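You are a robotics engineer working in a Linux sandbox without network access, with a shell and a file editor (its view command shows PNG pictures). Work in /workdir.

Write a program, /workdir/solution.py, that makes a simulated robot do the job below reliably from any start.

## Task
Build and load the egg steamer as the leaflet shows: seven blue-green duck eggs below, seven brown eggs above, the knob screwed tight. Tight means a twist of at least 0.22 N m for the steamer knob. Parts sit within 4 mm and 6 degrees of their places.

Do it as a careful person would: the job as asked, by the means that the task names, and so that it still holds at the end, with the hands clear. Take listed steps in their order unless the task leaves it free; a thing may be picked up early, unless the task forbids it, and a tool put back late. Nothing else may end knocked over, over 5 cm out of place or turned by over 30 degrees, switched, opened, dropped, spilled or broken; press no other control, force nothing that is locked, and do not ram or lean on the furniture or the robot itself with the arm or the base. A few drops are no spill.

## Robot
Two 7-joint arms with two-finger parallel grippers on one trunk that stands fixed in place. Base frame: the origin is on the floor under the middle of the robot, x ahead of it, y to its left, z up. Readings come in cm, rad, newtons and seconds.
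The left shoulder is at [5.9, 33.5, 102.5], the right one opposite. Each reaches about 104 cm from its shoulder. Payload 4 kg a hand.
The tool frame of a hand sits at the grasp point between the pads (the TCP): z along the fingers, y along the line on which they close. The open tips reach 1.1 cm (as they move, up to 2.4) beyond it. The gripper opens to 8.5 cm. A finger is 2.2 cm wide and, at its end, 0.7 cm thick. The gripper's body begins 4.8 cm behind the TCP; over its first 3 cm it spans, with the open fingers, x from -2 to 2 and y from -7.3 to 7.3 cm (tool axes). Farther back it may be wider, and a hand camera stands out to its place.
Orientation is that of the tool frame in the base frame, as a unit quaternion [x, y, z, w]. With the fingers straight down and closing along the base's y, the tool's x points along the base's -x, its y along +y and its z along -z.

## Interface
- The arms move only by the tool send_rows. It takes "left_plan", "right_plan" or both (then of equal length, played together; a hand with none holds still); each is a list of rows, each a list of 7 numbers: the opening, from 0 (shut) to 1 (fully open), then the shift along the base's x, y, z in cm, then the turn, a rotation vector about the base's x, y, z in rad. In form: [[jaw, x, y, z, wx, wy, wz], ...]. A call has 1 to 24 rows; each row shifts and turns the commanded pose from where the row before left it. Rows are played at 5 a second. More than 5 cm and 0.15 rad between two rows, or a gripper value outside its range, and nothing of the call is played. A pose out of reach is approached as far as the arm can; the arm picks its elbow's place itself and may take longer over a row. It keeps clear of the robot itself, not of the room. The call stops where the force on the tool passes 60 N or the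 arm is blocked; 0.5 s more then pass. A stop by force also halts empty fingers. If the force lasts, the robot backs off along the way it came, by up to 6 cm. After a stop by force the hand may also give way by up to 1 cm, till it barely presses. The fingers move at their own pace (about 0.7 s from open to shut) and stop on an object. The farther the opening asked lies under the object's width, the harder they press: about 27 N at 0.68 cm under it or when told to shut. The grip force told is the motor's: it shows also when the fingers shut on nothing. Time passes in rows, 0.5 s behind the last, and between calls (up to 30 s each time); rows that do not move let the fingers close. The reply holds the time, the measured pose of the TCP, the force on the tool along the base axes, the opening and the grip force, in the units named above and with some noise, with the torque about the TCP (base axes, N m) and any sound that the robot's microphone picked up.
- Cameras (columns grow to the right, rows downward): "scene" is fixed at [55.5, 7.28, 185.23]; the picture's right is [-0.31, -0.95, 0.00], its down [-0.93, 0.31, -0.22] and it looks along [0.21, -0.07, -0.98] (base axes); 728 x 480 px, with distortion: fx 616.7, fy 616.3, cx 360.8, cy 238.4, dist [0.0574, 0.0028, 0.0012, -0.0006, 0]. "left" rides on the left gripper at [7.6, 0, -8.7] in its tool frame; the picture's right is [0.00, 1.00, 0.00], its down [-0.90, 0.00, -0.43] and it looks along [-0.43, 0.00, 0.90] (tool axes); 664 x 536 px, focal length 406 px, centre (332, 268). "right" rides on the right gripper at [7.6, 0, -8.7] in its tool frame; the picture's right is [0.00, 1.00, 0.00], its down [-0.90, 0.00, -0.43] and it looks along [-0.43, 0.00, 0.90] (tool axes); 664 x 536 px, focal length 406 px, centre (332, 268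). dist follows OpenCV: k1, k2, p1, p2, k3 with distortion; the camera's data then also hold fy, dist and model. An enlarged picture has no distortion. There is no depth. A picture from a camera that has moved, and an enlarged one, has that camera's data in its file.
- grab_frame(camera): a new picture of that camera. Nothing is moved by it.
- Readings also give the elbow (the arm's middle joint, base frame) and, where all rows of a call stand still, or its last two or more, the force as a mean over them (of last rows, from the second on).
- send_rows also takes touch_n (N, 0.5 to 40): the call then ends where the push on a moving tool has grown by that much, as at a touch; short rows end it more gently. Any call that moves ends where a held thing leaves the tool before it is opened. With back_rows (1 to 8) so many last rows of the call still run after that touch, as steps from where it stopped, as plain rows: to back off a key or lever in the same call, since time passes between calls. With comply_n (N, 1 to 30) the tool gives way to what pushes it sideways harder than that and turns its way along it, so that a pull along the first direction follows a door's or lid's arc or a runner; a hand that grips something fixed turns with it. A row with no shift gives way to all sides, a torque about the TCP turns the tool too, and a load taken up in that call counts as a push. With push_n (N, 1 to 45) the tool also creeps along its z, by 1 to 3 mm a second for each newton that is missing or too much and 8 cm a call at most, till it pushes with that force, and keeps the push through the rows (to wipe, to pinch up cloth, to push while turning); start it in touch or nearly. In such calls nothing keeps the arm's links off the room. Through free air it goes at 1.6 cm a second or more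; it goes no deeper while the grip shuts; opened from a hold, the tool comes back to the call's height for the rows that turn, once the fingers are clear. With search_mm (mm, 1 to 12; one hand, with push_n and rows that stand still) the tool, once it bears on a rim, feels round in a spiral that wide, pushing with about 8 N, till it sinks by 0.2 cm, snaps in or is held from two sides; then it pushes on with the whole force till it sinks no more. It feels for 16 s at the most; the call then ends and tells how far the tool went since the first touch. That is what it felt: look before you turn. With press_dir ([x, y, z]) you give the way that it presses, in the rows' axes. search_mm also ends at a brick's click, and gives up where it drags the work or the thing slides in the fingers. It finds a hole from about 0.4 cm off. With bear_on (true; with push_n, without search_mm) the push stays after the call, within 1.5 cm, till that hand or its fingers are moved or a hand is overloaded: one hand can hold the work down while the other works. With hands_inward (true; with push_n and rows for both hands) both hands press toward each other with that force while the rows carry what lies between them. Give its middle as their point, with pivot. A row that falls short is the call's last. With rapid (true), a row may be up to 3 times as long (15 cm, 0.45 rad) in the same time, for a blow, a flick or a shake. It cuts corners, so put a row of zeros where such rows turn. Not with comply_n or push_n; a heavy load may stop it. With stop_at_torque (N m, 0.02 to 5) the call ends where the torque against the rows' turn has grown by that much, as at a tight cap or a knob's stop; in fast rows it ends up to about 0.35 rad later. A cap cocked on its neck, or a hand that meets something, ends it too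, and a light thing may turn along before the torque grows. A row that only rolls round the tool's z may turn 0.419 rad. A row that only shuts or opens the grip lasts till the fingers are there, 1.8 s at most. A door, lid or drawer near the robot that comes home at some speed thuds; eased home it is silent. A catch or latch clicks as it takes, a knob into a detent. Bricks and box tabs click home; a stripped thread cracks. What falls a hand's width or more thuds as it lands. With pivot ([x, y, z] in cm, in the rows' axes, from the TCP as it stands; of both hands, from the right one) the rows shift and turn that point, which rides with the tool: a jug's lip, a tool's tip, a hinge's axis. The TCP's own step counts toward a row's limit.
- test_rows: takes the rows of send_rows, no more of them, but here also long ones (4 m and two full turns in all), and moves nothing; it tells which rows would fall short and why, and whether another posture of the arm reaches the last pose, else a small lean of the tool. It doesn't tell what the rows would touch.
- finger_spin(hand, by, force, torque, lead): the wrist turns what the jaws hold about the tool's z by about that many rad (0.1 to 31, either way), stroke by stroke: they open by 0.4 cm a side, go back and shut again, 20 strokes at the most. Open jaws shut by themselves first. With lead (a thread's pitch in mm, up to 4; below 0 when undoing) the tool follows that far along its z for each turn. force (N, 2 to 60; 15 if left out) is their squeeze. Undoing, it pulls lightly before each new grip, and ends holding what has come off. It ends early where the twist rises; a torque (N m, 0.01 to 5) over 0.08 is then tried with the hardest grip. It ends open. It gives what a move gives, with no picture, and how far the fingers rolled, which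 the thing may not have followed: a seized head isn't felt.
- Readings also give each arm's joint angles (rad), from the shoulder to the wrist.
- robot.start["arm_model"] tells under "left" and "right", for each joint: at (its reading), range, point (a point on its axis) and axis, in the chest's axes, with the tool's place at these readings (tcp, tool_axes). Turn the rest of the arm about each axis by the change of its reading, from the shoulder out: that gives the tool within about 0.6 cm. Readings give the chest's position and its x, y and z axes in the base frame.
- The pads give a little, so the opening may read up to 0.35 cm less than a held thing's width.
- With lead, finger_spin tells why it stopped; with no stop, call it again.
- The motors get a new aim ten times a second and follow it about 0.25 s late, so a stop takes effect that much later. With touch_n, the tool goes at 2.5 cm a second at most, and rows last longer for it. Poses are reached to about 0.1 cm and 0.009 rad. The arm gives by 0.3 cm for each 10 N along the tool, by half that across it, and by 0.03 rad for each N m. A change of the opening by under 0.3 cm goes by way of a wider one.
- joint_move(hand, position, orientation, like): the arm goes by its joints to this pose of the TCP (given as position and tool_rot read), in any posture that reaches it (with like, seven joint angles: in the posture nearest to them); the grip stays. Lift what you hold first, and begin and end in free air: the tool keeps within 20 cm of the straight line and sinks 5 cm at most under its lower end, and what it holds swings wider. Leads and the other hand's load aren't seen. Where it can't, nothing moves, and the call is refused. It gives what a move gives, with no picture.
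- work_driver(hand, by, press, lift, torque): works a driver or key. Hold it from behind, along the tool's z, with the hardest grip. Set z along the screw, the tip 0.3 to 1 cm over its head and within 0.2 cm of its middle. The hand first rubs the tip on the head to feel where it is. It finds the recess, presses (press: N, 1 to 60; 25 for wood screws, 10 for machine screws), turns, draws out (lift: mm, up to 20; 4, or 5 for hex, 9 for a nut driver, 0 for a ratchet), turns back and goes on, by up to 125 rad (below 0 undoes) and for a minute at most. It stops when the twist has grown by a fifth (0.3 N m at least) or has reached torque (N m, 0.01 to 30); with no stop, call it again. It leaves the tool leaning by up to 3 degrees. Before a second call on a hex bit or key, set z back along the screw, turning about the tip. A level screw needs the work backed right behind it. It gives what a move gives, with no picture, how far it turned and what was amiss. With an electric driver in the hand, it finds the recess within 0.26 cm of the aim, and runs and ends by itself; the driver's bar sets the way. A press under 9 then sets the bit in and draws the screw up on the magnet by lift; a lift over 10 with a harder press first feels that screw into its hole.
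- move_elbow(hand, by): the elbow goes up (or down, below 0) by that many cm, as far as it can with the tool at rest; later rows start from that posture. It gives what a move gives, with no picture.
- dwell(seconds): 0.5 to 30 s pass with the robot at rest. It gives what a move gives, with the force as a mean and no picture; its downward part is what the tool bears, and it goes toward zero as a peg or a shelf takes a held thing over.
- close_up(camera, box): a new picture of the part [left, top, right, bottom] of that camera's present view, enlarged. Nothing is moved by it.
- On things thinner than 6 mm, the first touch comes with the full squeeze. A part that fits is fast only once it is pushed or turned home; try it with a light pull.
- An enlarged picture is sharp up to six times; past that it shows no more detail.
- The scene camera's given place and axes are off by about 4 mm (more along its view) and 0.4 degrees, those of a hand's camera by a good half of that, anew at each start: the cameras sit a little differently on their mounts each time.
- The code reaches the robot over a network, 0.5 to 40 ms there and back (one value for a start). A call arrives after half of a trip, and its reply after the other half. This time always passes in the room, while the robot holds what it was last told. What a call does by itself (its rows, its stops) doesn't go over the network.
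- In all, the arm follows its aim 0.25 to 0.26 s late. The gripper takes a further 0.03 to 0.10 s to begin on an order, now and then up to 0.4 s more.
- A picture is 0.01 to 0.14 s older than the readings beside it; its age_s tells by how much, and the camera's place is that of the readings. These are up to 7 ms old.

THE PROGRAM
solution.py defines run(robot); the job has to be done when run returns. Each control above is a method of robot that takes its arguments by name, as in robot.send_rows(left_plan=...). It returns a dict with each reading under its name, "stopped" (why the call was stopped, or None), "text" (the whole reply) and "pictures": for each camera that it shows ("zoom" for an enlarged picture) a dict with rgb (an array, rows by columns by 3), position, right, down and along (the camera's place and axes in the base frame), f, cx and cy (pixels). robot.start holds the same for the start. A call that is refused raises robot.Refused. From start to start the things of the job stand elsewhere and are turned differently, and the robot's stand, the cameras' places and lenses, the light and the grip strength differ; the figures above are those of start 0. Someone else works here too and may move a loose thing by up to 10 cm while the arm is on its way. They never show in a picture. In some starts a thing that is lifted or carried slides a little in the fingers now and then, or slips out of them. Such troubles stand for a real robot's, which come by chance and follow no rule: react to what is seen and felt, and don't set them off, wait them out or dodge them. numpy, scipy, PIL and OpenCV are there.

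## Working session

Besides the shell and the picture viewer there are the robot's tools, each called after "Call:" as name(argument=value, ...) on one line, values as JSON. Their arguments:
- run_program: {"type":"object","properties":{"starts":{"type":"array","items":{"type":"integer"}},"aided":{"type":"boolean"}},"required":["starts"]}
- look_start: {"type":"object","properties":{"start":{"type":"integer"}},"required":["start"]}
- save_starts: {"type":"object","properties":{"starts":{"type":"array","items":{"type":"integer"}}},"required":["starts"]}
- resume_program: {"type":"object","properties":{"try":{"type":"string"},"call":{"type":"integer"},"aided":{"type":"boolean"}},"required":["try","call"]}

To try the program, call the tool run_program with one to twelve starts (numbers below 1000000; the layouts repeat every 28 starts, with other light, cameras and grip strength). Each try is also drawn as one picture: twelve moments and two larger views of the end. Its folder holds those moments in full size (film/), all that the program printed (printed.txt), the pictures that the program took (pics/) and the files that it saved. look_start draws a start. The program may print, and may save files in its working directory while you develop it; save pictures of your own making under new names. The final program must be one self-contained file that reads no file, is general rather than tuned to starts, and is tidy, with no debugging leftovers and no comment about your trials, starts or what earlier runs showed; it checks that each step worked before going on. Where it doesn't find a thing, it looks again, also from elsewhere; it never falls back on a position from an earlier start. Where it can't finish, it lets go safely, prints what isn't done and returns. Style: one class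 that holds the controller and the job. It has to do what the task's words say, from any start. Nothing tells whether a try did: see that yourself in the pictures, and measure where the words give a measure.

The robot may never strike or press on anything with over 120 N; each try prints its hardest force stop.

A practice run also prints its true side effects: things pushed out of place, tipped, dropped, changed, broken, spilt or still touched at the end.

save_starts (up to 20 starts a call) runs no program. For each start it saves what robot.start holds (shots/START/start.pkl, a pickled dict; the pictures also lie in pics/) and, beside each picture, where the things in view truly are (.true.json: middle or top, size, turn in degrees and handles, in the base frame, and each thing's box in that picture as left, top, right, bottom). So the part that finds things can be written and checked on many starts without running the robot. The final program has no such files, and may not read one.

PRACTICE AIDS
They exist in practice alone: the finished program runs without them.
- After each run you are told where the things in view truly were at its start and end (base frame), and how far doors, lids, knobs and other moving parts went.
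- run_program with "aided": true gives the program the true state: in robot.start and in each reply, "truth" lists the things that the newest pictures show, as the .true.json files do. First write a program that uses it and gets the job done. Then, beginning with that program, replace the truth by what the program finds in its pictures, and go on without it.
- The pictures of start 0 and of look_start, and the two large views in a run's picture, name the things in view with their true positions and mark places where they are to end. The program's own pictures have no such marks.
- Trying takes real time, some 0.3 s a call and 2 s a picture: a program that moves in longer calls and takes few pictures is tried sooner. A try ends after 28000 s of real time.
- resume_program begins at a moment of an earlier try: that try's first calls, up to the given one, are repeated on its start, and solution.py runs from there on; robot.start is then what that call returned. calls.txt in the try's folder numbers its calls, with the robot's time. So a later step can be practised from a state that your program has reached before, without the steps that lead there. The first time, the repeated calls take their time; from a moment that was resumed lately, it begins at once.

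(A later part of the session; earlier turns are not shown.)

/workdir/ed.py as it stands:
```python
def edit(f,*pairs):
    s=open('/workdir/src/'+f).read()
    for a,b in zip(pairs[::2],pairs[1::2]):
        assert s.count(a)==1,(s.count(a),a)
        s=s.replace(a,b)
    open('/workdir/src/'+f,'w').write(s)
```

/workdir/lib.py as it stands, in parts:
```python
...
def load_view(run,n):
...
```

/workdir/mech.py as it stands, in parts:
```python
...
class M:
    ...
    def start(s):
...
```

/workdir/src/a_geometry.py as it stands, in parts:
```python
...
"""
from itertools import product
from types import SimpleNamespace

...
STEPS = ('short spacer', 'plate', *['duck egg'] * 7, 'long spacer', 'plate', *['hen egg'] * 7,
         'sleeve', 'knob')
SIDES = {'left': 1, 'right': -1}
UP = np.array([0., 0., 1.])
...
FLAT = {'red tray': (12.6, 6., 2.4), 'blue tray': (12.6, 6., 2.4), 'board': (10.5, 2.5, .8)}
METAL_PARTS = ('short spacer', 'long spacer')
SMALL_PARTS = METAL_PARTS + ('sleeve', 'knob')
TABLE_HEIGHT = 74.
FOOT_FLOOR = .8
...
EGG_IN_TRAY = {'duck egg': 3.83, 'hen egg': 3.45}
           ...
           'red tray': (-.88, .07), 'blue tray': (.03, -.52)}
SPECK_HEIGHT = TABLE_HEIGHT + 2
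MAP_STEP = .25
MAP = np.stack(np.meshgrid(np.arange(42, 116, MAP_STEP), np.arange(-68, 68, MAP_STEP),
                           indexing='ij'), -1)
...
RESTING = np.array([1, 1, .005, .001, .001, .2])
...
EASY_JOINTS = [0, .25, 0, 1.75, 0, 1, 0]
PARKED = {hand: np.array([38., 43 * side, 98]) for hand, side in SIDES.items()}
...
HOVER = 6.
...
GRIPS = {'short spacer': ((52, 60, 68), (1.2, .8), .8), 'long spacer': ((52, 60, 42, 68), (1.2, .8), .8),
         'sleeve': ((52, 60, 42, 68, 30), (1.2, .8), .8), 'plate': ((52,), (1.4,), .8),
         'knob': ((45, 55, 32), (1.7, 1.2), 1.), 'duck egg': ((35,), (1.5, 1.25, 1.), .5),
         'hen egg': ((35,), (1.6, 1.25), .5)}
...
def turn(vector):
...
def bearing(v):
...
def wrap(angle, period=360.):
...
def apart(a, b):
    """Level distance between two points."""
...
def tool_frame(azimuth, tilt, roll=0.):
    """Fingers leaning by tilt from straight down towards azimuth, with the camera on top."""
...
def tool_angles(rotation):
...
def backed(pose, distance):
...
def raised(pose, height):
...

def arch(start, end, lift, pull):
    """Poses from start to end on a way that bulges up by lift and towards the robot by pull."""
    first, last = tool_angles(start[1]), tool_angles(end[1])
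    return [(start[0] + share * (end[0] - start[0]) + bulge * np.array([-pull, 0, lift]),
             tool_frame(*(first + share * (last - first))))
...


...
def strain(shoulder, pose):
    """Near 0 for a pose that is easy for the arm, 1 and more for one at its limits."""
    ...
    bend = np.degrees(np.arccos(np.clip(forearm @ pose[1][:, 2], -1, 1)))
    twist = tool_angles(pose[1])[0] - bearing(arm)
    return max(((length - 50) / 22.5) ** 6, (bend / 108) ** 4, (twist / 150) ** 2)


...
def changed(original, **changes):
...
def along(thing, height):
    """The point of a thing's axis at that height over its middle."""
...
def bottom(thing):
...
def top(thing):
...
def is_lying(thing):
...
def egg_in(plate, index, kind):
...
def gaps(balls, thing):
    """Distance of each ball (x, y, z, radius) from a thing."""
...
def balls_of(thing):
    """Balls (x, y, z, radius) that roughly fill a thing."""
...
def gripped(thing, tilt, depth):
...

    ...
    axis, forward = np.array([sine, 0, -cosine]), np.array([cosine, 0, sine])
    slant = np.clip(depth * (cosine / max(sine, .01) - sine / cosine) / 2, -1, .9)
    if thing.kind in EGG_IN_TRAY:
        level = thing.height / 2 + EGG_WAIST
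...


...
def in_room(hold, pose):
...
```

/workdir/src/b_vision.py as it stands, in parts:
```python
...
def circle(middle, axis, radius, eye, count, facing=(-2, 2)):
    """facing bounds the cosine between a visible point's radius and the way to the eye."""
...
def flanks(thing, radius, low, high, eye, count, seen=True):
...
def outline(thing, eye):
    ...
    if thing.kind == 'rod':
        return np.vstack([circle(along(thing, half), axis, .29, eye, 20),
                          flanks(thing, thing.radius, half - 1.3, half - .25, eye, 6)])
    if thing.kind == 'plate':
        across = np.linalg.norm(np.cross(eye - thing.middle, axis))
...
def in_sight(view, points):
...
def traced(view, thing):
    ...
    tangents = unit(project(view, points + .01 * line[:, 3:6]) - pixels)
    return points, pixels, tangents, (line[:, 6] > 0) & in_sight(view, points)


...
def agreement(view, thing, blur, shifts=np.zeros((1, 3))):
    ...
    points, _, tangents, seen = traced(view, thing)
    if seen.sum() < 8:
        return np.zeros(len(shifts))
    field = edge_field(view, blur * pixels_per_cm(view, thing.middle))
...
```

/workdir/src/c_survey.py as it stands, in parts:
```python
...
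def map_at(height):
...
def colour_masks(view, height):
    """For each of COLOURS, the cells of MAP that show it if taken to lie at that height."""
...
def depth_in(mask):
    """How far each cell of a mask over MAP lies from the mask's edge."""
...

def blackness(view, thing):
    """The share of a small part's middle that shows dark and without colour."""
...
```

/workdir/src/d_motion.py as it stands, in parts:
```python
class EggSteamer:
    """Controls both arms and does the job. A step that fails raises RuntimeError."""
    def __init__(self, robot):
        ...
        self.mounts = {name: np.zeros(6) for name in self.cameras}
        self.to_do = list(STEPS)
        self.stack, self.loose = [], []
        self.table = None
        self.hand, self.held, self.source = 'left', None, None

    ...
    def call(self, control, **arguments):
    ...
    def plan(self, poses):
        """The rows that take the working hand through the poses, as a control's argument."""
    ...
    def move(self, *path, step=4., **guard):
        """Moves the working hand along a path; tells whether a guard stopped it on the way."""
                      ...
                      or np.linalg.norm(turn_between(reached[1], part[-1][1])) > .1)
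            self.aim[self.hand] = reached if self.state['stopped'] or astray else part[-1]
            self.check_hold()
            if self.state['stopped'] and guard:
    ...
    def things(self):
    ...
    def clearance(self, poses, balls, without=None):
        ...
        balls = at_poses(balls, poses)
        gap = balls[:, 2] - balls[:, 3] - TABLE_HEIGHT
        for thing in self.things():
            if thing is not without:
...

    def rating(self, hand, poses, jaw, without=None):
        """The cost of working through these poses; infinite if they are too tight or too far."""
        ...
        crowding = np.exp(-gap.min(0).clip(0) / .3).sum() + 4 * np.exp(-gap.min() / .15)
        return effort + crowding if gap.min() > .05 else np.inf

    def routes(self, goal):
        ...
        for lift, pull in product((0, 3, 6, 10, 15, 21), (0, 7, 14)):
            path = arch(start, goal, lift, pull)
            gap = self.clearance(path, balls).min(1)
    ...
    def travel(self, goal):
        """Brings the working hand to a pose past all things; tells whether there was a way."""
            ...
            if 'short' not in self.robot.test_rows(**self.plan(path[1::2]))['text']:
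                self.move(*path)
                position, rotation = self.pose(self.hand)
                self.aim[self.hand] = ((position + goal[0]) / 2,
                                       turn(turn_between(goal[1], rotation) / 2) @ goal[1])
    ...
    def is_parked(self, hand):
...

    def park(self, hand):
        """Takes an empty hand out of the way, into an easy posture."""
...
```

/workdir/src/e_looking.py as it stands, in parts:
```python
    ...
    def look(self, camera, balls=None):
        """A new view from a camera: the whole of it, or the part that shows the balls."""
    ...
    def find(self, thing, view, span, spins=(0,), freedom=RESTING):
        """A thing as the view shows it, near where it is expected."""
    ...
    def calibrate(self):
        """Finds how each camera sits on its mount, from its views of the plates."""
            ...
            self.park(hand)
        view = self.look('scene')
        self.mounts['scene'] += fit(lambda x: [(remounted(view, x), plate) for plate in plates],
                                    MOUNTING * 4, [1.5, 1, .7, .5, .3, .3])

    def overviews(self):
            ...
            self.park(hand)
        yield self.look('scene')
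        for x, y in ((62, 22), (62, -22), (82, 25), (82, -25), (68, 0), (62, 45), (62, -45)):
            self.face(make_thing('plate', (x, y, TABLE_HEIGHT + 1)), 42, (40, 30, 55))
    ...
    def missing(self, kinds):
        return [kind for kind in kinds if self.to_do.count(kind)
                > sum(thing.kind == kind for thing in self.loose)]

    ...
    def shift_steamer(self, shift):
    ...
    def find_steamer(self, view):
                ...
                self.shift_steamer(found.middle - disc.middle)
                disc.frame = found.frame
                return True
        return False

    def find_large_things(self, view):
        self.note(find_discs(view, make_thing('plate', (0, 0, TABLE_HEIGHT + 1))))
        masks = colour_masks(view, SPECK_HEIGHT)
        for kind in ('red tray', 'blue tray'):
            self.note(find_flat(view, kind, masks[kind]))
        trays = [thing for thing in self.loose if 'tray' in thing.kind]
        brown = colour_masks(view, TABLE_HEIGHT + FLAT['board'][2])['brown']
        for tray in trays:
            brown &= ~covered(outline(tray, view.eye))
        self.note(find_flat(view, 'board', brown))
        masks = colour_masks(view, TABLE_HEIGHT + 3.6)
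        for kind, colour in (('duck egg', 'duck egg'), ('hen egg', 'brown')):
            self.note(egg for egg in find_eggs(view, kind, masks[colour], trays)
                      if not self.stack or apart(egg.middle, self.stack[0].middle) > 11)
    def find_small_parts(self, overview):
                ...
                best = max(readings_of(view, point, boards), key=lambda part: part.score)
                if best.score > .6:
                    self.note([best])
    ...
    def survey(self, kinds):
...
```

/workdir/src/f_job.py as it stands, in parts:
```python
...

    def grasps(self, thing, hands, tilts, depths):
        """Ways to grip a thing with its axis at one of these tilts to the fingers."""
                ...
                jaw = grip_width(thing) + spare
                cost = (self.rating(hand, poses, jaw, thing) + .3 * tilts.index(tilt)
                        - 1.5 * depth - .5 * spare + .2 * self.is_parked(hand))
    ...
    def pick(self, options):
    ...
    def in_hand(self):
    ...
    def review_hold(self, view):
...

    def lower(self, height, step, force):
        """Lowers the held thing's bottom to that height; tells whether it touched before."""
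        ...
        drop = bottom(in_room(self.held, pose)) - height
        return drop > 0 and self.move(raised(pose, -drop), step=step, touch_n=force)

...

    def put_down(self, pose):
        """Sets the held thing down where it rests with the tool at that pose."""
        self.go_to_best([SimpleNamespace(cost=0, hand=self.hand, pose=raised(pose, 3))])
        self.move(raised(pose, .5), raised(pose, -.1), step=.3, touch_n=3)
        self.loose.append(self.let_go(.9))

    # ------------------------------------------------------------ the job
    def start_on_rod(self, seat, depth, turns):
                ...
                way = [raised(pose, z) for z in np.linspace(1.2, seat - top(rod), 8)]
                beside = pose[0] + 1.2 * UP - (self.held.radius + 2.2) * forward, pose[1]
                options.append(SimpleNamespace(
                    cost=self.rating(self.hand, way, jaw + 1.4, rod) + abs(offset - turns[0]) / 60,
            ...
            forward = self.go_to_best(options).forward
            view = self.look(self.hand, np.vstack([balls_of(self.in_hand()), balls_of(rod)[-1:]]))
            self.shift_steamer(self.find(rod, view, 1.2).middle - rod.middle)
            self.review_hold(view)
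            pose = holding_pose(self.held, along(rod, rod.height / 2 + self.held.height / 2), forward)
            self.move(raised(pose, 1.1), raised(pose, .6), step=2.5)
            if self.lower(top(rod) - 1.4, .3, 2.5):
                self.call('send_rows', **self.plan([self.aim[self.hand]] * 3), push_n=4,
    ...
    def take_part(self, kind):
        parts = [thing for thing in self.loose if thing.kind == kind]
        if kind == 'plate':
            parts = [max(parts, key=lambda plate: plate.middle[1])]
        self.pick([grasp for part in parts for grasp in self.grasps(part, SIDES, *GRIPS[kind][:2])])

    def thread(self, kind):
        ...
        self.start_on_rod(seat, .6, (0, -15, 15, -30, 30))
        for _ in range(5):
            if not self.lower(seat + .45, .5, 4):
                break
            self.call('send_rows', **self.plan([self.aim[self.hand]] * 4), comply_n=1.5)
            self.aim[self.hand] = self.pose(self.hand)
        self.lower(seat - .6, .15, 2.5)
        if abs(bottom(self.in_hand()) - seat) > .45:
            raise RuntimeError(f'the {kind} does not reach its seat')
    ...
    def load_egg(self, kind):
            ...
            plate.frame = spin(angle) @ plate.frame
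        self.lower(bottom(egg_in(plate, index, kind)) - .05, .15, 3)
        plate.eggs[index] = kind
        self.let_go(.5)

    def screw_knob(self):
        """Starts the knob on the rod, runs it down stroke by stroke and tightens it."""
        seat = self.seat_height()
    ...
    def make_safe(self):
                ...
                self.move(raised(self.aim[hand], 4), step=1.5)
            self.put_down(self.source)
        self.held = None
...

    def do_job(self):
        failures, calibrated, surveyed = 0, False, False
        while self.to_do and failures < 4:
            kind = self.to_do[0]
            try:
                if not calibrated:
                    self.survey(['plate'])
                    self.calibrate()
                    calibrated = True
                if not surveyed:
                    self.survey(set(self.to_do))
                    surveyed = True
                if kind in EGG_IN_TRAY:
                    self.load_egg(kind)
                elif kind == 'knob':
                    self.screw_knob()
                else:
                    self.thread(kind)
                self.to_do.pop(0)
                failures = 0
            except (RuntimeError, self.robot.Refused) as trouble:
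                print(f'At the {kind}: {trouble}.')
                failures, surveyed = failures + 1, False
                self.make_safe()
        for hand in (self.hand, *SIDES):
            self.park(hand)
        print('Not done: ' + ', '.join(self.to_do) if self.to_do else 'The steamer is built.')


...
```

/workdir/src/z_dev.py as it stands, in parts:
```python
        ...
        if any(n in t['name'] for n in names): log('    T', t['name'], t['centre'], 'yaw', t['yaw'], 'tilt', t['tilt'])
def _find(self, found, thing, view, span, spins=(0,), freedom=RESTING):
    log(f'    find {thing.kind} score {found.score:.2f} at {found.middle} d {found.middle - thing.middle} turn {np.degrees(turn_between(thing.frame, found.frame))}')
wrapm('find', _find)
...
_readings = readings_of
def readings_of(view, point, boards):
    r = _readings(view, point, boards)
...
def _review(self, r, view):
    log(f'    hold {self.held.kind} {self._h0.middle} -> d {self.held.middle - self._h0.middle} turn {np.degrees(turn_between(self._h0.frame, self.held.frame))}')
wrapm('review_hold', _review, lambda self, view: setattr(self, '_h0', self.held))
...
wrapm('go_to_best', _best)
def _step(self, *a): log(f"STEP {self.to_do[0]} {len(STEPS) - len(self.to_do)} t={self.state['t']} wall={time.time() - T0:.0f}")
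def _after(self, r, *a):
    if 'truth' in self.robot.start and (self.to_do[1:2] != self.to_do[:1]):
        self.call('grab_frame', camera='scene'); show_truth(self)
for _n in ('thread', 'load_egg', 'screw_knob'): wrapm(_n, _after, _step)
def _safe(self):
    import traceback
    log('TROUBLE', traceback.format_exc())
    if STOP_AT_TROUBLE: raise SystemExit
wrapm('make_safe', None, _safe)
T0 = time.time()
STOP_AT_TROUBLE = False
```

View /workdir/tmp/m1.png

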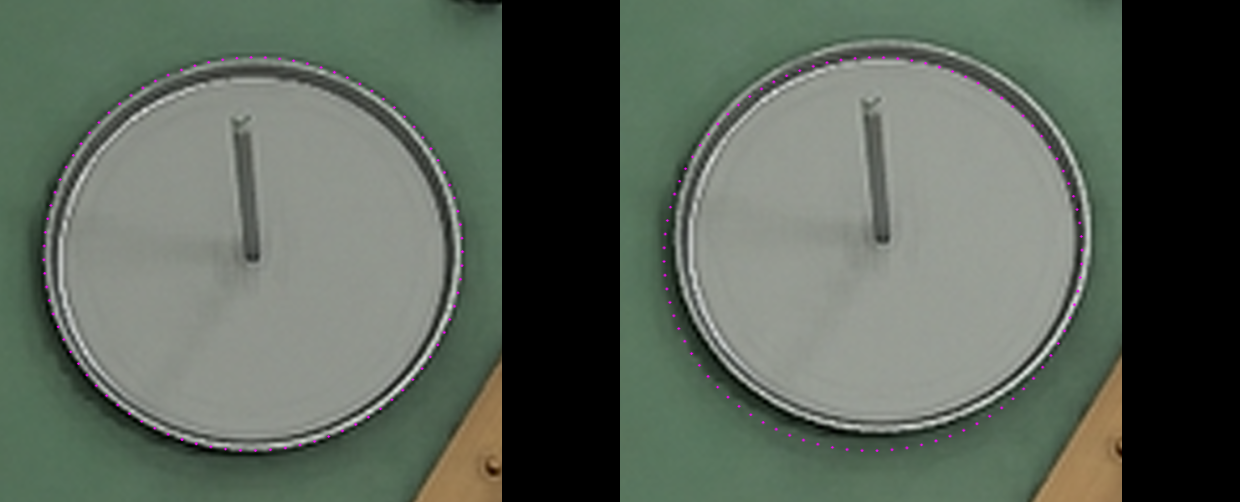

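```bash
cd /workdir && cat > tmp/ed1.py <<'E'
from ed import edit
edit('a_geometry.py',
"""METAL_PARTS = ('short spacer', 'long spacer')
SMALL_PARTS = METAL_PARTS + ('sleeve', 'knob')
""","""SMALL_PARTS = ('short spacer', 'long spacer', 'sleeve', 'knob')
""",
'''def arch(start, end, lift, pull):
    """Poses from start to end on a way that bulges up by lift and towards the robot by pull."""
    first, last = tool_angles(start[1]), tool_angles(end[1])
''','''def arch(start, end, lift, pull, wound):
    """Poses from start to end on a way that bulges up by lift and towards the robot by pull.

    wound is roughly the azimuth at the start, counted on past a half turn.
    """
    first, last = tool_angles(start[1]), tool_angles(end[1])
    first[0] = wound + wrap(first[0] - wound)
''',
"""    twist = tool_angles(pose[1])[0] - bearing(arm)
    return max(((length - 50) / 22.5) ** 6, (bend / 108) ** 4, (twist / 150) ** 2)
""","""    twist = min(abs(tool_angles(pose[1])[0] - bearing(arm)), 190)
    return max(((length - 50) / 22.5) ** 6, (bend / 108) ** 4, (twist / 200) ** 2)
""",
"""    slant = np.clip(depth * (cosine / max(sine, .01) - sine / cosine) / 2, -1, .9)
""","""    slant = np.clip(depth * (cosine ** 2 - sine ** 2) / max(2 * sine * cosine, .01), -1, .9)
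""")
edit('b_vision.py',
"""        return np.vstack([circle(along(thing, half), axis, .29, eye, 20),
                          flanks(thing, thing.radius, half - 1.3, half - .25, eye, 6)])
""","""        return np.vstack([circle(along(thing, half - .1), axis, thing.radius, eye, 32, (-2, 0)),
                          circle(along(thing, half), axis, .28, eye, 12, (0, 2)),
                          flanks(thing, thing.radius, half - 3.5, half - .1, eye, 8)])
""",
"""    return points, pixels, tangents, (line[:, 6] > 0) & in_sight(view, points)
""","""    seen = (line[:, 6] > 0) & in_sight(view, points)
    enough = seen.sum() > (.4 if thing.radius < 2 else .15) * line[:, 6].sum()
    return points, pixels, tangents, seen & enough
""",
"    if seen.sum() < 8:\n","    if not seen.any():\n")
s=open('/workdir/src/c_survey.py').read()
a=s.index('def blackness'); b=s.index('def readings_of'); open('/workdir/src/c_survey.py','w').write(s[:a]+s[b:])
edit('d_motion.py',
"""        self.to_do = list(STEPS)
        self.stack, self.loose = [], []
        self.table = None
""","""        self.wound = dict.fromkeys(SIDES, 0.)
        self.stack, self.loose, self.room = [], [], None
        self.calibrated = self.surveyed = False
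""",
"""            self.aim[self.hand] = reached if self.state['stopped'] or astray else part[-1]
""","""            gave_way = self.state['stopped'] or astray or 'comply_n' in guard
            self.aim[self.hand] = reached if gave_way else part[-1]
""",
"""        gap = balls[:, 2] - balls[:, 3] - TABLE_HEIGHT
""","""        gap = balls[:, 2] - balls[:, 3] - TABLE_HEIGHT + .2
""",
"def rating(self, hand, poses, jaw, without=None):","def rating(self, hand, poses, jaw, without=None, margin=.05):",
"if gap.min() > .05 else","if gap.min() > margin else",
"path = arch(start, goal, lift, pull)","path = arch(start, goal, lift, pull, self.wound[self.hand])",
"""                self.move(*path)
""","""                self.move(*path)
                self.wound[self.hand] = tool_angles(goal[1])[0]
""")
s=open('/workdir/src/d_motion.py').read()
a=s.index('    def park(')
open('/workdir/src/d_motion.py','w').write(s[:a]+'''    def untwist(self, pose):
        """Brings the working hand to a pose by its joints; tells whether the arm found a way."""
        try:
            self.call('joint_move', hand=self.hand, position=pose[0].tolist(), like=EASY_JOINTS,
                      orientation=Rotation.from_matrix(pose[1]).as_quat().tolist())
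        except self.robot.Refused:
            return False
        self.aim[self.hand], self.wound[self.hand] = self.pose(self.hand), 0.
        return True

    def park(self, hand):
        """Takes a hand out of the way, into an easy posture."""
        self.hand, goal = hand, (PARKED[hand], tool_frame(0, 0))
        x, _, z = self.aim[hand][0]
        if not self.is_parked(hand) and (x > 50 or z < 100) and not self.travel(goal):
            self.move(raised(self.aim[hand], max(104 - z, 0)))
        twisted = np.abs(np.subtract(self.state[hand + '_joint angles'], EASY_JOINTS)).max() > 1
        if (twisted or not self.is_parked(hand)) and not self.untwist(goal):
            straight = PARKED[hand] + [14, 0, 8], tool_frame(10 * SIDES[hand], 55)
            self.travel(straight)
            self.untwist(straight)
            if not (self.travel(goal) or self.untwist(goal)):
                raise RuntimeError(f'the {hand} hand cannot be parked')

    def go_to_best(self, options):
        """Travels to the cheapest option that can be reached, if need be from a fresh posture."""
        options = sorted((option for option in options if option.cost < np.inf),
                         key=lambda option: option.cost)
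        for afresh, option in product((False, True), options[:8]):
            for hand in SIDES:
                if (afresh or hand != option.hand) and not self.is_parked(hand):
                    self.park(hand)
            self.hand = option.hand
            self.jaw[self.hand] = getattr(option, 'jaw', self.jaw[self.hand])
            if self.travel(option.pose):
                return option
        raise RuntimeError('no pose for this step can be reached')
''')
edit('e_looking.py',
"""        return [kind for kind in kinds if self.to_do.count(kind)
""","""        return [kind for kind in kinds if self.to_do().count(kind)
""",
"                if best.score > .6:","                if best.score > .5:",
"""                disc.frame = found.frame
                return True
        return False
""","""                disc.frame = found.frame
                if disc is self.stack[-1]:
                    self.count_eggs(disc, view)
                return True
        return False

    def count_eggs(self, plate, view):
        \"\"\"Takes from a view which holes of the top plate hold an egg.\"\"\"
        kind = 'duck egg' if plate is self.stack[3] else 'hen egg'
        eggs = [egg_in(plate, index, kind) for index in range(7)]
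        mask = colour_masks(view, eggs[0].middle[2] + 1)[EGG_COLOUR[kind]]
        plate.eggs = {index: kind for index, egg in enumerate(eggs)
                      if mask[np.linalg.norm(MAP - egg.middle[:2], axis=-1) < 1.3].mean() > .4}
""",
"""        for kind, colour in (('duck egg', 'duck egg'), ('hen egg', 'brown')):
""","""        for kind, colour in EGG_COLOUR.items():
""",
"""        yield self.look('scene')
        for x, y""","""        view = self.look('scene')
        self.room = depth_in(colour_masks(view, TABLE_HEIGHT)['table'])
        yield view
        for x, y""")
edit('a_geometry.py',"SPECK_HEIGHT =","EGG_COLOUR = {'duck egg': 'duck egg', 'hen egg': 'brown'}\nSPECK_HEIGHT =")
edit('f_job.py',
"def grasps(self, thing, hands, tilts, depths):","def grasps(self, thing, hands, tilts, depths, margin=.05):",
"self.rating(hand, poses, jaw, thing) + .3","self.rating(hand, poses, jaw, thing, margin) + .3",
'''    def lower(self, height, step, force):''','''    def lower(self, height, step, **guard):''',
"step=step, touch_n=force)","step=step, **guard)",
'''    def put_down(self, pose):
        """Sets the held thing down where it rests with the tool at that pose."""
        self.go_to_best([SimpleNamespace(cost=0, hand=self.hand, pose=raised(pose, 3))])
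        self.move(raised(pose, .5), raised(pose, -.1), step=.3, touch_n=3)
        self.loose.append(self.let_go(.9))
''','''    def put_down(self, places):
        """Sets the held thing down at the best of the places: pairs of a cost and a tool pose."""
        pose = self.go_to_best([SimpleNamespace(cost=cost, hand=self.hand, pose=raised(pose, 3))
                                for cost, pose in places]).pose
        self.move(raised(pose, -2.5), raised(pose, -3.1), step=.3, touch_n=3)
        self.loose.append(self.let_go(.9))

    def free_places(self):
        """Places on the open table for the held thing, turned as it was when it was taken."""
        thing, places = in_room(self.held, self.source), []
        height = TABLE_HEIGHT + (thing.radius if is_lying(thing) else thing.height / 2)
        spots, room = map_at(height)[::8, ::8].reshape(-1, 3), self.room[::8, ::8].flatten()
        for other in self.things():
            room = np.minimum(room, gaps(np.c_[spots, np.zeros(len(spots))], other))
        for spot, space in zip(spots[room > 3.5], room[room > 3.5]):
            pose = self.source[0] + spot - thing.middle, self.source[1]
            effort = strain(self.shoulder[self.hand], pose)
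            if effort < .8:
                places.append((2 * effort + apart(spot, thing.middle) / 40 - min(space, 9) / 3, pose))
        return places
''',
"""                beside = pose[0] + 1.2 * UP - (self.held.radius + 2.2) * forward, pose[1]
""","""                beside = pose[0] + 1.2 * UP - (self.held.radius + 6) * forward, pose[1]
""",
"""            view = self.look(self.hand, np.vstack([balls_of(self.in_hand()), balls_of(rod)[-1:]]))
            self.shift_steamer(self.find(rod, view, 1.2).middle - rod.middle)
            self.review_hold(view)
""","""            self.review_hold(self.look(self.hand, balls_of(self.in_hand())))
            view = self.look(self.hand, balls_of(rod)[-6:])
            self.shift_steamer(self.find(rod, view, 1.3).middle - rod.middle)
""",
"self.lower(top(rod) - 1.4, .3, 2.5)","self.lower(top(rod) - 1.4, .3, touch_n=2.5)",
'''        parts = [thing for thing in self.loose if thing.kind == kind]
        if kind == 'plate':
            parts = [max(parts, key=lambda plate: plate.middle[1])]
        self.pick([grasp for part in parts for grasp in self.grasps(part, SIDES, *GRIPS[kind][:2])])
''','''        """Picks a part up ready for the rod; one that is hemmed in goes to a free spot first."""
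        part = max((thing for thing in self.loose if thing.kind == kind),
                   key=lambda thing: thing.middle[1])
        options = self.grasps(part, SIDES, *GRIPS[kind][:2], margin=.35)
        if min(option.cost for option in options) == np.inf:
            tilts = (90, 75, 60) if is_lying(part) else (30, 15, 0, 52, 68)
            self.pick(self.grasps(part, SIDES, tilts, (1.1, .7)))
            self.put_down(self.free_places())
            options = self.grasps(self.loose[-1], SIDES, *GRIPS[kind][:2])
        self.pick(options)
''',
"""        for _ in range(5):
            if not self.lower(seat + .45, .5, 4):
                break
            self.call('send_rows', **self.plan([self.aim[self.hand]] * 4), comply_n=1.5)
            self.aim[self.hand] = self.pose(self.hand)
        self.lower(seat - .6, .15, 2.5)
""","""        for _ in range(5):
            if not self.lower(seat + .45, .8, touch_n=7, comply_n=1.2):
                break
        self.lower(seat - .6, .15, touch_n=3)
""",
"self.lower(bottom(egg_in(plate, index, kind)) - .05, .15, 3)","self.lower(bottom(egg_in(plate, index, kind)) - .05, .15, touch_n=3)",
"""        self.let_go(.5)
""","""        self.let_go(.5)
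        egg = egg_in(plate, index, kind)
        self.find(egg, self.look(hand, balls_of(egg)), .4)
""",
"self.put_down(self.source)","self.put_down([(0, self.source)])",
"""        failures, calibrated, surveyed = 0, False, False
        while self.to_do and failures < 4:
            kind = self.to_do[0]
            try:
                if not calibrated:
                    self.survey(['plate'])
                    self.calibrate()
                    calibrated = True
                if not surveyed:
                    self.survey(set(self.to_do))
                    surveyed = True
                if kind in EGG_IN_TRAY:
                    self.load_egg(kind)
                elif kind == 'knob':
                    self.screw_knob()
                else:
                    self.thread(kind)
                self.to_do.pop(0)
                failures = 0
            except (RuntimeError, self.robot.Refused) as trouble:
                print(f'At the {kind}: {trouble}.')
                failures, surveyed = failures + 1, False
                self.make_safe()
        for hand in (self.hand, *SIDES):
            self.park(hand)
        print('Not done: ' + ', '.join(self.to_do) if self.to_do else 'The steamer is built.')
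""","""        setbacks = []
        while self.to_do() and setbacks.count(len(self.to_do())) < 4:
            try:
                self.do_step()
            except (RuntimeError, self.robot.Refused) as trouble:
                print(f'Setback: {trouble}.')
                setbacks.append(len(self.to_do()))
                self.surveyed = False
                with suppress(RuntimeError, self.robot.Refused):
                    self.make_safe()
        for hand in (self.hand, *SIDES):
            with suppress(RuntimeError, self.robot.Refused):
                self.park(hand)
        print('Not done: ' + ', '.join(self.to_do()) if self.to_do() else 'The steamer is built.')
""",
"""    def do_job(self):
""","""    def to_do(self):
        return STEPS[sum(1 + len(part.eggs) for part in self.stack[2:]):]

    def do_step(self):
        if not self.calibrated:
            self.survey(['plate'])
            self.calibrate()
            self.calibrated = True
        if not self.surveyed:
            self.survey(set(self.to_do()))
            self.surveyed = True
        kind = self.to_do()[0]
        if kind in EGG_IN_TRAY:
            self.load_egg(kind)
        elif kind == 'knob':
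            self.screw_knob()
        else:
            self.thread(kind)

    def do_job(self):
""")
edit('a_geometry.py',"from itertools import product\n","from contextlib import suppress\nfrom itertools import product\n")
edit('z_dev.py',
"""def _step(self, *a): log(f"STEP {self.to_do[0]} {len(STEPS) - len(self.to_do)} t={self.state['t']} wall={time.time() - T0:.0f}")
def _after(self, r, *a):
    if 'truth' in self.robot.start and (self.to_do[1:2] != self.to_do[:1]):
""","""def _step(self, *a):
    k = len(STEPS) - len(self.to_do())
    log(f"STEP {self.to_do()[0]} {k} t={self.state['t']} wall={time.time() - T0:.0f} call={self.robot.count}")
    light = lambda v: changed(v, rgb=None, shade=None, fields={})
    d = dict(vars(self), robot=self.robot.count, state={a: b for a, b in self.state.items() if a not in ('pictures', 'truth')}, cameras={n: light(v) for n, v in self.cameras.items()})
    pickle.dump(d, open(f'state_{k}_{self.robot.count}.pkl', 'wb'))
    self._kind = self.to_do()[0]
    if k >= STOP_AT_STEP: raise SystemExit
class Counting:
    def __init__(self, robot, count=0): self._r, self.count, self.start, self.Refused = robot, count, robot.start, robot.Refused
    def __getattr__(self, name):
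        def f(**k):
            self.count += 1
            return getattr(self._r, name)(**k)
        return f
RESUME = None
STOP_AT_STEP = 99
def run(robot):
    if RESUME:
        import base64, zlib
        job = EggSteamer.__new__(EggSteamer); vars(job).update(pickle.loads(zlib.decompress(base64.b64decode(RESUME))))
        job.robot = Counting(robot, job.robot); job.state.update(robot.start)
    else: job = EggSteamer(Counting(robot))
    try: job.do_job()
    except SystemExit: print('stopped for development')
    if 'truth' in robot.start: job.call('grab_frame', camera='scene'); show_truth(job)
def _after(self, r, *a):
    if 'truth' in self.robot.start and self.to_do()[:1] != (self._kind,):
""",
"""def _find(self, found, thing, view, span, spins=(0,), freedom=RESTING):
    log(f'    find {thing.kind} score""","""_locate = locate
def locate(*a, **k):
    global LAST
    LAST = _locate(*a, **k); return LAST
def _find(self, found, thing, view, span, spins=(0,), freedom=RESTING):
    log(f'    find {thing.kind} score""",
"log('TROUBLE', traceback.format_exc())","log('TROUBLE', traceback.format_exc().strip().split('\\n')[-1], 'last fit', LAST.kind, LAST.middle, round(float(LAST.score), 2), [f.name for f in traceback.extract_tb(sys.exc_info()[2]) if f.name != 'g'])",
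"    import traceback\n","    import traceback, sys\n",
"-> d {self.held.middle","score {LAST.score:.2f} -> d {self.held.middle")
E
./py tmp/ed1.py && cat > res <<'E'
#!/bin/bash
# res state.pkl [python statements] : build solution.py that resumes from that state
cd /workdir; python3 - "$@" <<'P' > tmp/resume.py
import sys,base64,zlib
print('RESUME =',base64.b64encode(zlib.compress(open(sys.argv[1],'rb').read())))
for a in sys.argv[2:]: print(a)
P
./mk tmp/resume.py
E
chmod +x res; cat > lg <<'E'
#!/bin/bash
# lg run step_regex [sed range] : compact log of a step
grep -v "^    S .*egg" /workdir/runs/$1/log.txt | awk -v p="^STEP $2" '/^STEP/{on=($0~p)} on' | sed "s/send_ //; s/'stopped in row \([0-9]*\)[^]]*/STOP \1/; s/ g[0-9.]* / /; s/  */ /g; s/[{}']//g" | grep -v "close_up\|^ T " | cut -c1-190 | sed -n "${3:-1,60}p"
E
chmod +x lg; cat > tmp/t_g.py <<'E'
from tmp.t_plan import *
for run,n,s in (('015_start11',61,11),('015_start1',15,1),('015_start4',15,4),('015_start0',15,0)):
    j,d=job_from(run,n,s)
    for t in j.loose:
        if t.kind in SMALL_PARTS+('plate',):
            t0=time.time(); o=sorted(j.grasps(t,SIDES,*GRIPS[t.kind][:2],margin=.35),key=lambda o:o.cost); b=o[0]
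            print(s,t.kind,t.middle,is_lying(t),sum(p.cost<np.inf for p in o),len(o),b.hand,round(b.cost,2),tool_angles(b.pose[1]),round(b.jaw,1),round(time.time()-t0,1))
            if b.cost==np.inf:
                o=sorted(j.grasps(t,SIDES,(90, 75, 60) if is_lying(t) else (30, 15, 0, 52, 68),(1.1,.7)),key=lambda o:o.cost); b=o[0]
                print('   any',sum(p.cost<np.inf for p in o),len(o),b.hand,round(b.cost,2),tool_angles(b.pose[1]),b.hold.middle)
                j.room=depth_in(colour_masks(load_view(run,9).view,74)['table']); j.hand=b.hand; j.held=b.hold; j.source=backed(b.pose,-HOVER)
                print([(round(c,2),p[0]) for c,p in sorted(j.free_places(),key=lambda p:p[0])[:3]]); j.held=None
# egg count
for run,n in (('015_start0',48),('015_start0',77),('015_start4',52),('015_start4',18)):
    d=load_view(run,n); j.stack=d.stack; print(run,n,d.view.eye,len(d.stack),end=' ')
    if len(d.stack)>3: j.count_eggs(d.stack[3],d.view); print(d.stack[3].eggs.keys())
E
./py tmp/t_g.py
```

```text
11 plate [87.22 28.62 75.  ] False 22 52 left -2.75 [-3.46 52.   -0.  ] 4.2 0.2
11 plate [ 90.65 -31.13  75.  ] False 18 52 right -2.75 [ 1.59 52.   -0.  ] 4.2 0.2
11 knob [53.27 -4.28 75.15] False 80 312 left -2.62 [21.37 45.    0.  ] 5.1 2.6
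11 sleeve [52.68  1.37 76.22] False 452 520 left -2.49 [-70.55  52.     0.01] 3.8 4.0
11 long spacer [63.04 -4.68 76.75] False 366 416 left -2.58 [-45.8   52.01   0.  ] 3.5 3.6
11 short spacer [62.52  6.73 74.94] True 0 48 left inf [  1.28 -38.     0.  ] 3.5 0.2
   any 24 48 left -0.18 [ 1.28 -0.   -0.  ] [-0.25  0.    1.59]
[(np.float64(-1.72), array([60.25, 54.01, 76.53])), (np.float64(-1.7), array([62.25, 54.01, 76.53])), (np.float64(-1.67), array([64.25, 54.01, 76.53]))]
1 plate [81.09 41.48 75.  ] False 26 52 left -2.74 [ 6.05 52.   -0.  ] 4.2 0.3
1 plate [ 87.46 -28.8   75.  ] False 18 52 right -2.75 [ 3.33 52.   -0.  ] 4.2 0.2
1 knob [ 72.45 -16.3   75.15] False 142 312 left -2.97 [-36.77  45.     0.  ] 5.1 2.2
1 sleeve [53.95  5.34 75.08] True 0 80 left inf [173.43 -38.     0.  ] 3.8 0.4
   any 0 48 left inf [173.43  -0.     0.  ] [-0.92  0.    1.44]
[(np.float64(0.54), array([73.08, 28.11, 76.52])), (np.float64(0.56), array([65.08, 48.11, 76.52])), (np.float64(0.67), array([67.08, 50.11, 76.52]))]
1 long spacer [54.65  8.31 76.75] False 354 416 right -2.54 [64.66 52.   -0.  ] 3.5 3.2
4 plate [82.54 33.72 75.  ] False 22 52 left -2.75 [ 0.21 52.    0.  ] 4.2 0.2
4 plate [ 82.88 -20.28  75.  ] False 32 52 right -2.74 [21.78 52.   -0.  ] 4.2 0.3
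4 knob [53.89 20.73 75.15] False 34 312 right -1.78 [36.62 45.   -0.  ] 5.1 2.4
4 long spacer [53.03 15.88 74.94] True 30 64 left -1.26 [-177.51  -38.      0.  ] 3.5 0.3
4 sleeve [52.59  7.73 76.23] False 454 520 right -2.55 [17.58 52.    0.  ] 3.8 4.1
0 plate [87.57 29.31 75.  ] False 18 52 left -2.74 [-2.97 52.    0.  ] 4.2 0.2
0 plate [ 98.12 -25.74  75.  ] False 10 52 right -2.55 [ 4.83 52.   -0.  ] 4.2 0.2
0 knob [68.42 -4.26 75.95] False 214 312 left -2.75 [-79.18  45.    -0.  ] 5.1 2.7
0 long spacer [ 69.97 -10.15  76.75] False 340 416 right -2.58 [32.05 52.   -0.01] 3.5 4.0
0 sleeve [59.34 10.21 76.22] False 448 520 right -2.58 [51.31 52.   -0.  ] 3.8 4.3
015_start0 48 [ 56.16   7.74 185.83] 4 dict_keys([0, 1, 2, 3, 4, 5, 6])Traceback (most recent call last):
  File "/workdir/tmp/t_g.py", line 15, in <module>
    d=load_view(run,n); j.stack=d.stack; print(run,n,d.view.eye,len(d.stack),end=' ')
  File "/workdir/lib.py", line 17, in load_view
    d=pickle.load(open(f'runs/{run}/v{n:03d}.pkl','rb')); v=d['view']; v.rgb=v.rgb.astype('f4'); v.shade=cv2.GaussianBlur(np.log(v.rgb+25),(0,0),.8); return SimpleNamespace(**d)
                  ~~~~^^^^^^^^^^^^^^^^^^^^^^^^^^^^^^^^^
FileNotFoundError: [Errno 2] No such file or directory: 'runs/015_start0/v077.pkl'
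```

```bash
cd /workdir && ./py - <<'E'
from ed import edit
edit('f_job.py',"apart(spot, thing.middle) / 40 - min(space, 9) / 3","apart(spot, thing.middle) / 30 - min(space, 7) / 2")
E
echo "STOP_AT_TROUBLE = True" > tmp/x.py; ./mk tmp/x.py
```

```text
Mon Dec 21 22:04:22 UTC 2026
```

Call:
run_program(starts=[0,1,4,11], aided=true)

```text
start 0: the program ran to its end; ended at 208 s after 97 calls; force stops 0; side effects: none; picture: runs/016_start0/film.png
truly, at the start (base frame, cm): steamer foot middle [85.1, 2.9, 83.1], turned -99.0 degrees; short spacer middle [64.8, 8.6, 75.9], turned -87.0 degrees; duck egg middle [63.1, 38.2, 77.8], turned 7.0 degrees; duck egg middle [62.9, 32.0, 77.8], turned -11.0 degrees; duck egg middle [62.7, 25.8, 77.8], turned 7.0 degrees; duck egg middle [62.5, 19.6, 77.8], turned 22.0 degrees; duck egg middle [68.6, 34.9, 77.9], turned 5.0 degrees; duck egg middle [68.4, 28.7, 77.8], turned 178.0 degrees; duck egg middle [68.2, 22.5, 77.9], turned -8.0 degrees; egg plate middle [87.5, 29.3, 75.0], turned 8.0 degrees; long spacer middle [70.0, -10.2, 76.7], turned 82.0 degrees; hen egg middle [63.0, -20.5, 77.4], turned 86.0 degrees; hen egg middle [62.5, -26.7, 77.5], turned -47.0 degrees; hen egg middle [62.1, -32.9, 77.5], turned 39.0 degrees; hen egg middle [61.7, -39.1, 77.4], turned -151.0 degrees; hen egg middle [68.3, -24.0, 77.5], turned 16.0 degrees
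truly, at the end (base frame, cm): steamer foot middle [85.1, 2.9, 83.1], turned -99.0 degrees; short spacer middle [85.1, 3.0, 75.9], turned -157.0 degrees; duck egg middle [78.7, 0.7, 78.4], turned 56.0 degrees; duck egg middle [62.8, 32.0, 77.8], turned -23.0 degrees; duck egg middle [62.7, 25.8, 77.8], turned 40.0 degrees; duck egg middle [62.5, 19.6, 77.9], turned 87.0 degrees; duck egg middle [68.5, 34.9, 77.9], turned -176.0 degrees; duck egg middle [68.4, 28.7, 77.8], turned 176.0 degrees; duck egg middle [68.2, 22.5, 77.9], turned 17.0 degrees; egg plate middle [85.1, 2.9, 78.0], turned 32.0 degrees; long spacer middle [70.0, -10.2, 76.7], turned 82.0 degrees; hen egg middle [63.0, -20.5, 77.4], turned 86.0 degrees; hen egg middle [62.5, -26.7, 77.5], turned -47.0 degrees; hen egg middle [62.1, -32.9, 77.5], turned 39.0 degrees; hen egg middle [61.7, -39.1, 77.4], turned -151.0 degrees; hen egg middle [68.3, -24.0, 77.5], turned 16.0 degrees
Setback: the duck egg is not where it was expected.
stopped for development

start 1: the program ran to its end; ended at 206 s after 103 calls; force stops 0; side effects: none; picture: runs/016_start1/film.png
truly, at the start (base frame, cm): steamer foot middle [75.8, 3.0, 83.1], turned -89.0 degrees; short spacer middle [71.8, 19.9, 75.1], turned 1.0 degrees; duck egg middle [58.1, 38.6, 77.8], turned 9.0 degrees; duck egg middle [58.1, 32.4, 77.8], turned -9.0 degrees; duck egg middle [58.2, 26.2, 77.8], turned 9.0 degrees; duck egg middle [58.3, 20.0, 77.8], turned 24.0 degrees; duck egg middle [63.7, 35.6, 77.9], turned 7.0 degrees; duck egg middle [63.8, 29.4, 77.8], turned -180.0 degrees; duck egg middle [63.8, 23.2, 77.9], turned -6.0 degrees; egg plate middle [81.1, 41.5, 75.0], turned 110.0 degrees; long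 spacer middle [54.7, 8.2, 76.7], turned 16.0 degrees; hen egg middle [55.8, -12.5, 77.4], turned 90.0 degrees; hen egg middle [55.8, -18.7, 77.5], turned -43.0 degrees; hen egg middle [55.9, -24.9, 77.5], turned 43.0 degrees; hen egg middle [55.9, -31.1, 77.4], turned -146.0 degrees; hen egg middle [61.4, -15.5, 77.5], turned 20.0 degrees
truly, at the end (base frame, cm): steamer foot middle [75.8, 3.0, 83.1], turned -89.0 degrees; short spacer middle [75.8, 2.9, 75.9], turned -41.0 degrees; duck egg middle [69.3, 1.1, 78.4], turned 13.0 degrees; duck egg middle [58.1, 32.4, 77.8], turned -23.0 degrees; duck egg middle [58.2, 26.2, 77.8], turned 27.0 degrees; duck egg middle [58.3, 20.0, 77.9], turned 92.0 degrees; duck egg middle [63.7, 35.6, 77.9], turned 166.0 degrees; duck egg middle [63.8, 29.4, 77.8], turned 178.0 degrees; duck egg middle [63.8, 23.2, 77.9], turned 9.0 degrees; egg plate middle [75.8, 3.0, 78.0], turned 132.0 degrees; long spacer middle [54.7, 8.2, 76.7], turned 16.0 degrees; hen egg middle [55.8, -18.7, 77.5], turned -43.0 degrees; hen egg middle [55.9, -24.9, 77.5], turned 43.0 degrees; hen egg middle [55.9, -31.1, 77.4], turned -146.0 degrees; hen egg middle [61.4, -15.5, 77.5], turned 20.0 degrees; hen egg middle [61.5, -21.7, 77.4], turned -180.0 degrees
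Setback: the duck egg is not where it was expected.
stopped for development

start 4: the program ran to its end; ended at 910 s after 474 calls; force stops 0; side effects: none; picture: runs/016_start4/film.png
truly, at the start (base frame, cm): steamer foot middle [76.3, 8.9, 83.1], turned -94.0 degrees; short spacer middle [61.0, 6.1, 75.9], turned -43.0 degrees; duck egg middle [57.7, 45.9, 77.8], turned 9.0 degrees; duck egg middle [57.7, 39.7, 77.8], turned -9.0 degrees; duck egg middle [57.7, 33.5, 77.8], turned 9.0 degrees; duck egg middle [57.7, 27.3, 77.8], turned 24.0 degrees; duck egg middle [63.3, 42.8, 77.9], turned 6.0 degrees; duck egg middle [63.3, 36.6, 77.8], turned 180.0 degrees; duck egg middle [63.3, 30.4, 77.9], turned -6.0 degrees; egg plate middle [82.7, 33.7, 75.0], turned -72.0 degrees; long spacer middle [53.1, 15.9, 74.9], turned -88.0 degrees; hen egg middle [60.5, -7.9, 77.4], turned 88.0 degrees; hen egg middle [60.3, -14.1, 77.5], turned -45.0 degrees; hen egg middle [60.1, -20.3, 77.5], turned 41.0 degrees; hen egg middle [59.9, -26.5, 77.4], turned -148.0 degrees; hen egg middle [66.0, -11.2, 77.5], turned 18.0 degrees
truly, at the end (base frame, cm): steamer foot middle [76.3, 8.8, 83.1], turned -94.0 degrees; short spacer middle [76.3, 8.8, 75.9], turned -22.0 degrees; duck egg middle [81.6, 13.1, 78.7], turned -152.0 degrees; duck egg middle [79.2, 2.6, 78.7], turned 71.0 degrees; duck egg middle [82.9, 7.3, 78.7], turned -82.0 degrees; duck egg middle [76.3, 15.6, 78.8], turned -27.0 degrees; duck egg middle [71.0, 13.1, 78.7], turned 106.0 degrees; duck egg middle [69.6, 7.3, 78.7], turned 112.0 degrees; duck egg middle [73.3, 2.7, 78.7], turned 22.0 degrees; egg plate middle [76.3, 8.8, 78.0], turned -129.0 degrees; long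 spacer middle [76.3, 8.8, 81.7], turned 44.0 degrees; hen egg middle [82.9, 6.9, 85.8], turned -49.0 degrees; hen egg middle [76.7, 15.6, 85.9], turned 49.0 degrees; hen egg middle [81.9, 12.7, 85.8], turned -60.0 degrees; hen egg middle [78.9, 2.5, 85.8], turned 53.0 degrees; hen egg middle [73.0, 2.9, 85.8], turned 127.0 degrees
The steamer is built.

start 11: the program ran to its end; ended at 615 s after 375 calls; force stops 0; side effects: none; picture: runs/016_start11/film.png
truly, at the start (base frame, cm): steamer foot middle [76.7, 0.6, 83.1], turned -177.0 degrees; short spacer middle [62.5, 6.8, 74.9], turned -89.0 degrees; duck egg middle [61.8, 39.8, 77.8], turned 8.0 degrees; duck egg middle [61.7, 33.6, 77.8], turned -10.0 degrees; duck egg middle [61.6, 27.4, 77.8], turned 8.0 degrees; duck egg middle [61.5, 21.2, 77.8], turned 23.0 degrees; duck egg middle [67.3, 36.6, 77.9], turned 6.0 degrees; duck egg middle [67.2, 30.4, 77.8], turned 179.0 degrees; duck egg middle [67.1, 24.2, 77.9], turned -7.0 degrees; egg plate middle [87.2, 28.7, 75.0], turned 6.0 degrees; long spacer middle [63.1, -4.8, 76.7], turned 17.0 degrees; hen egg middle [56.7, -19.8, 77.4], turned 94.0 degrees; hen egg middle [57.2, -26.0, 77.5], turned -38.0 degrees; hen egg middle [57.7, -32.2, 77.5], turned 48.0 degrees; hen egg middle [58.2, -38.3, 77.4], turned -142.0 degrees; hen egg middle [62.5, -22.4, 77.5], turned 24.0 degrees
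truly, at the end (base frame, cm): steamer foot middle [76.7, 0.6, 83.1], turned -177.0 degrees; short spacer middle [76.8, 0.6, 75.9], turned 132.0 degrees; duck egg middle [77.4, 7.4, 78.8], turned -114.0 degrees; duck egg middle [82.4, 4.3, 78.7], turned -46.0 degrees; duck egg middle [79.0, -5.8, 78.7], turned -121.0 degrees; duck egg middle [73.1, -5.2, 78.8], turned -169.0 degrees; duck egg middle [83.2, -1.6, 78.7], turned 159.0 degrees; duck egg middle [70.0, -0.2, 78.8], turned 109.0 degrees; duck egg middle [71.8, 5.4, 78.8], turned 8.0 degrees; egg plate middle [76.7, 0.6, 78.0], turned -83.0 degrees; long spacer middle [76.8, 0.6, 81.7], turned -66.0 degrees; hen egg middle [76.6, -6.1, 85.8], turned -136.0 degrees; hen egg middle [83.4, 2.1, 85.8], turned -70.0 degrees; hen egg middle [79.7, 6.7, 85.8], turned 40.0 degrees; hen egg middle [82.0, -3.6, 85.8], turned -16.0 degrees; hen egg middle [62.9, -22.9, 77.5], turned -10.0 degrees
Setback: the plate is not where it was expected.
stopped for development
```

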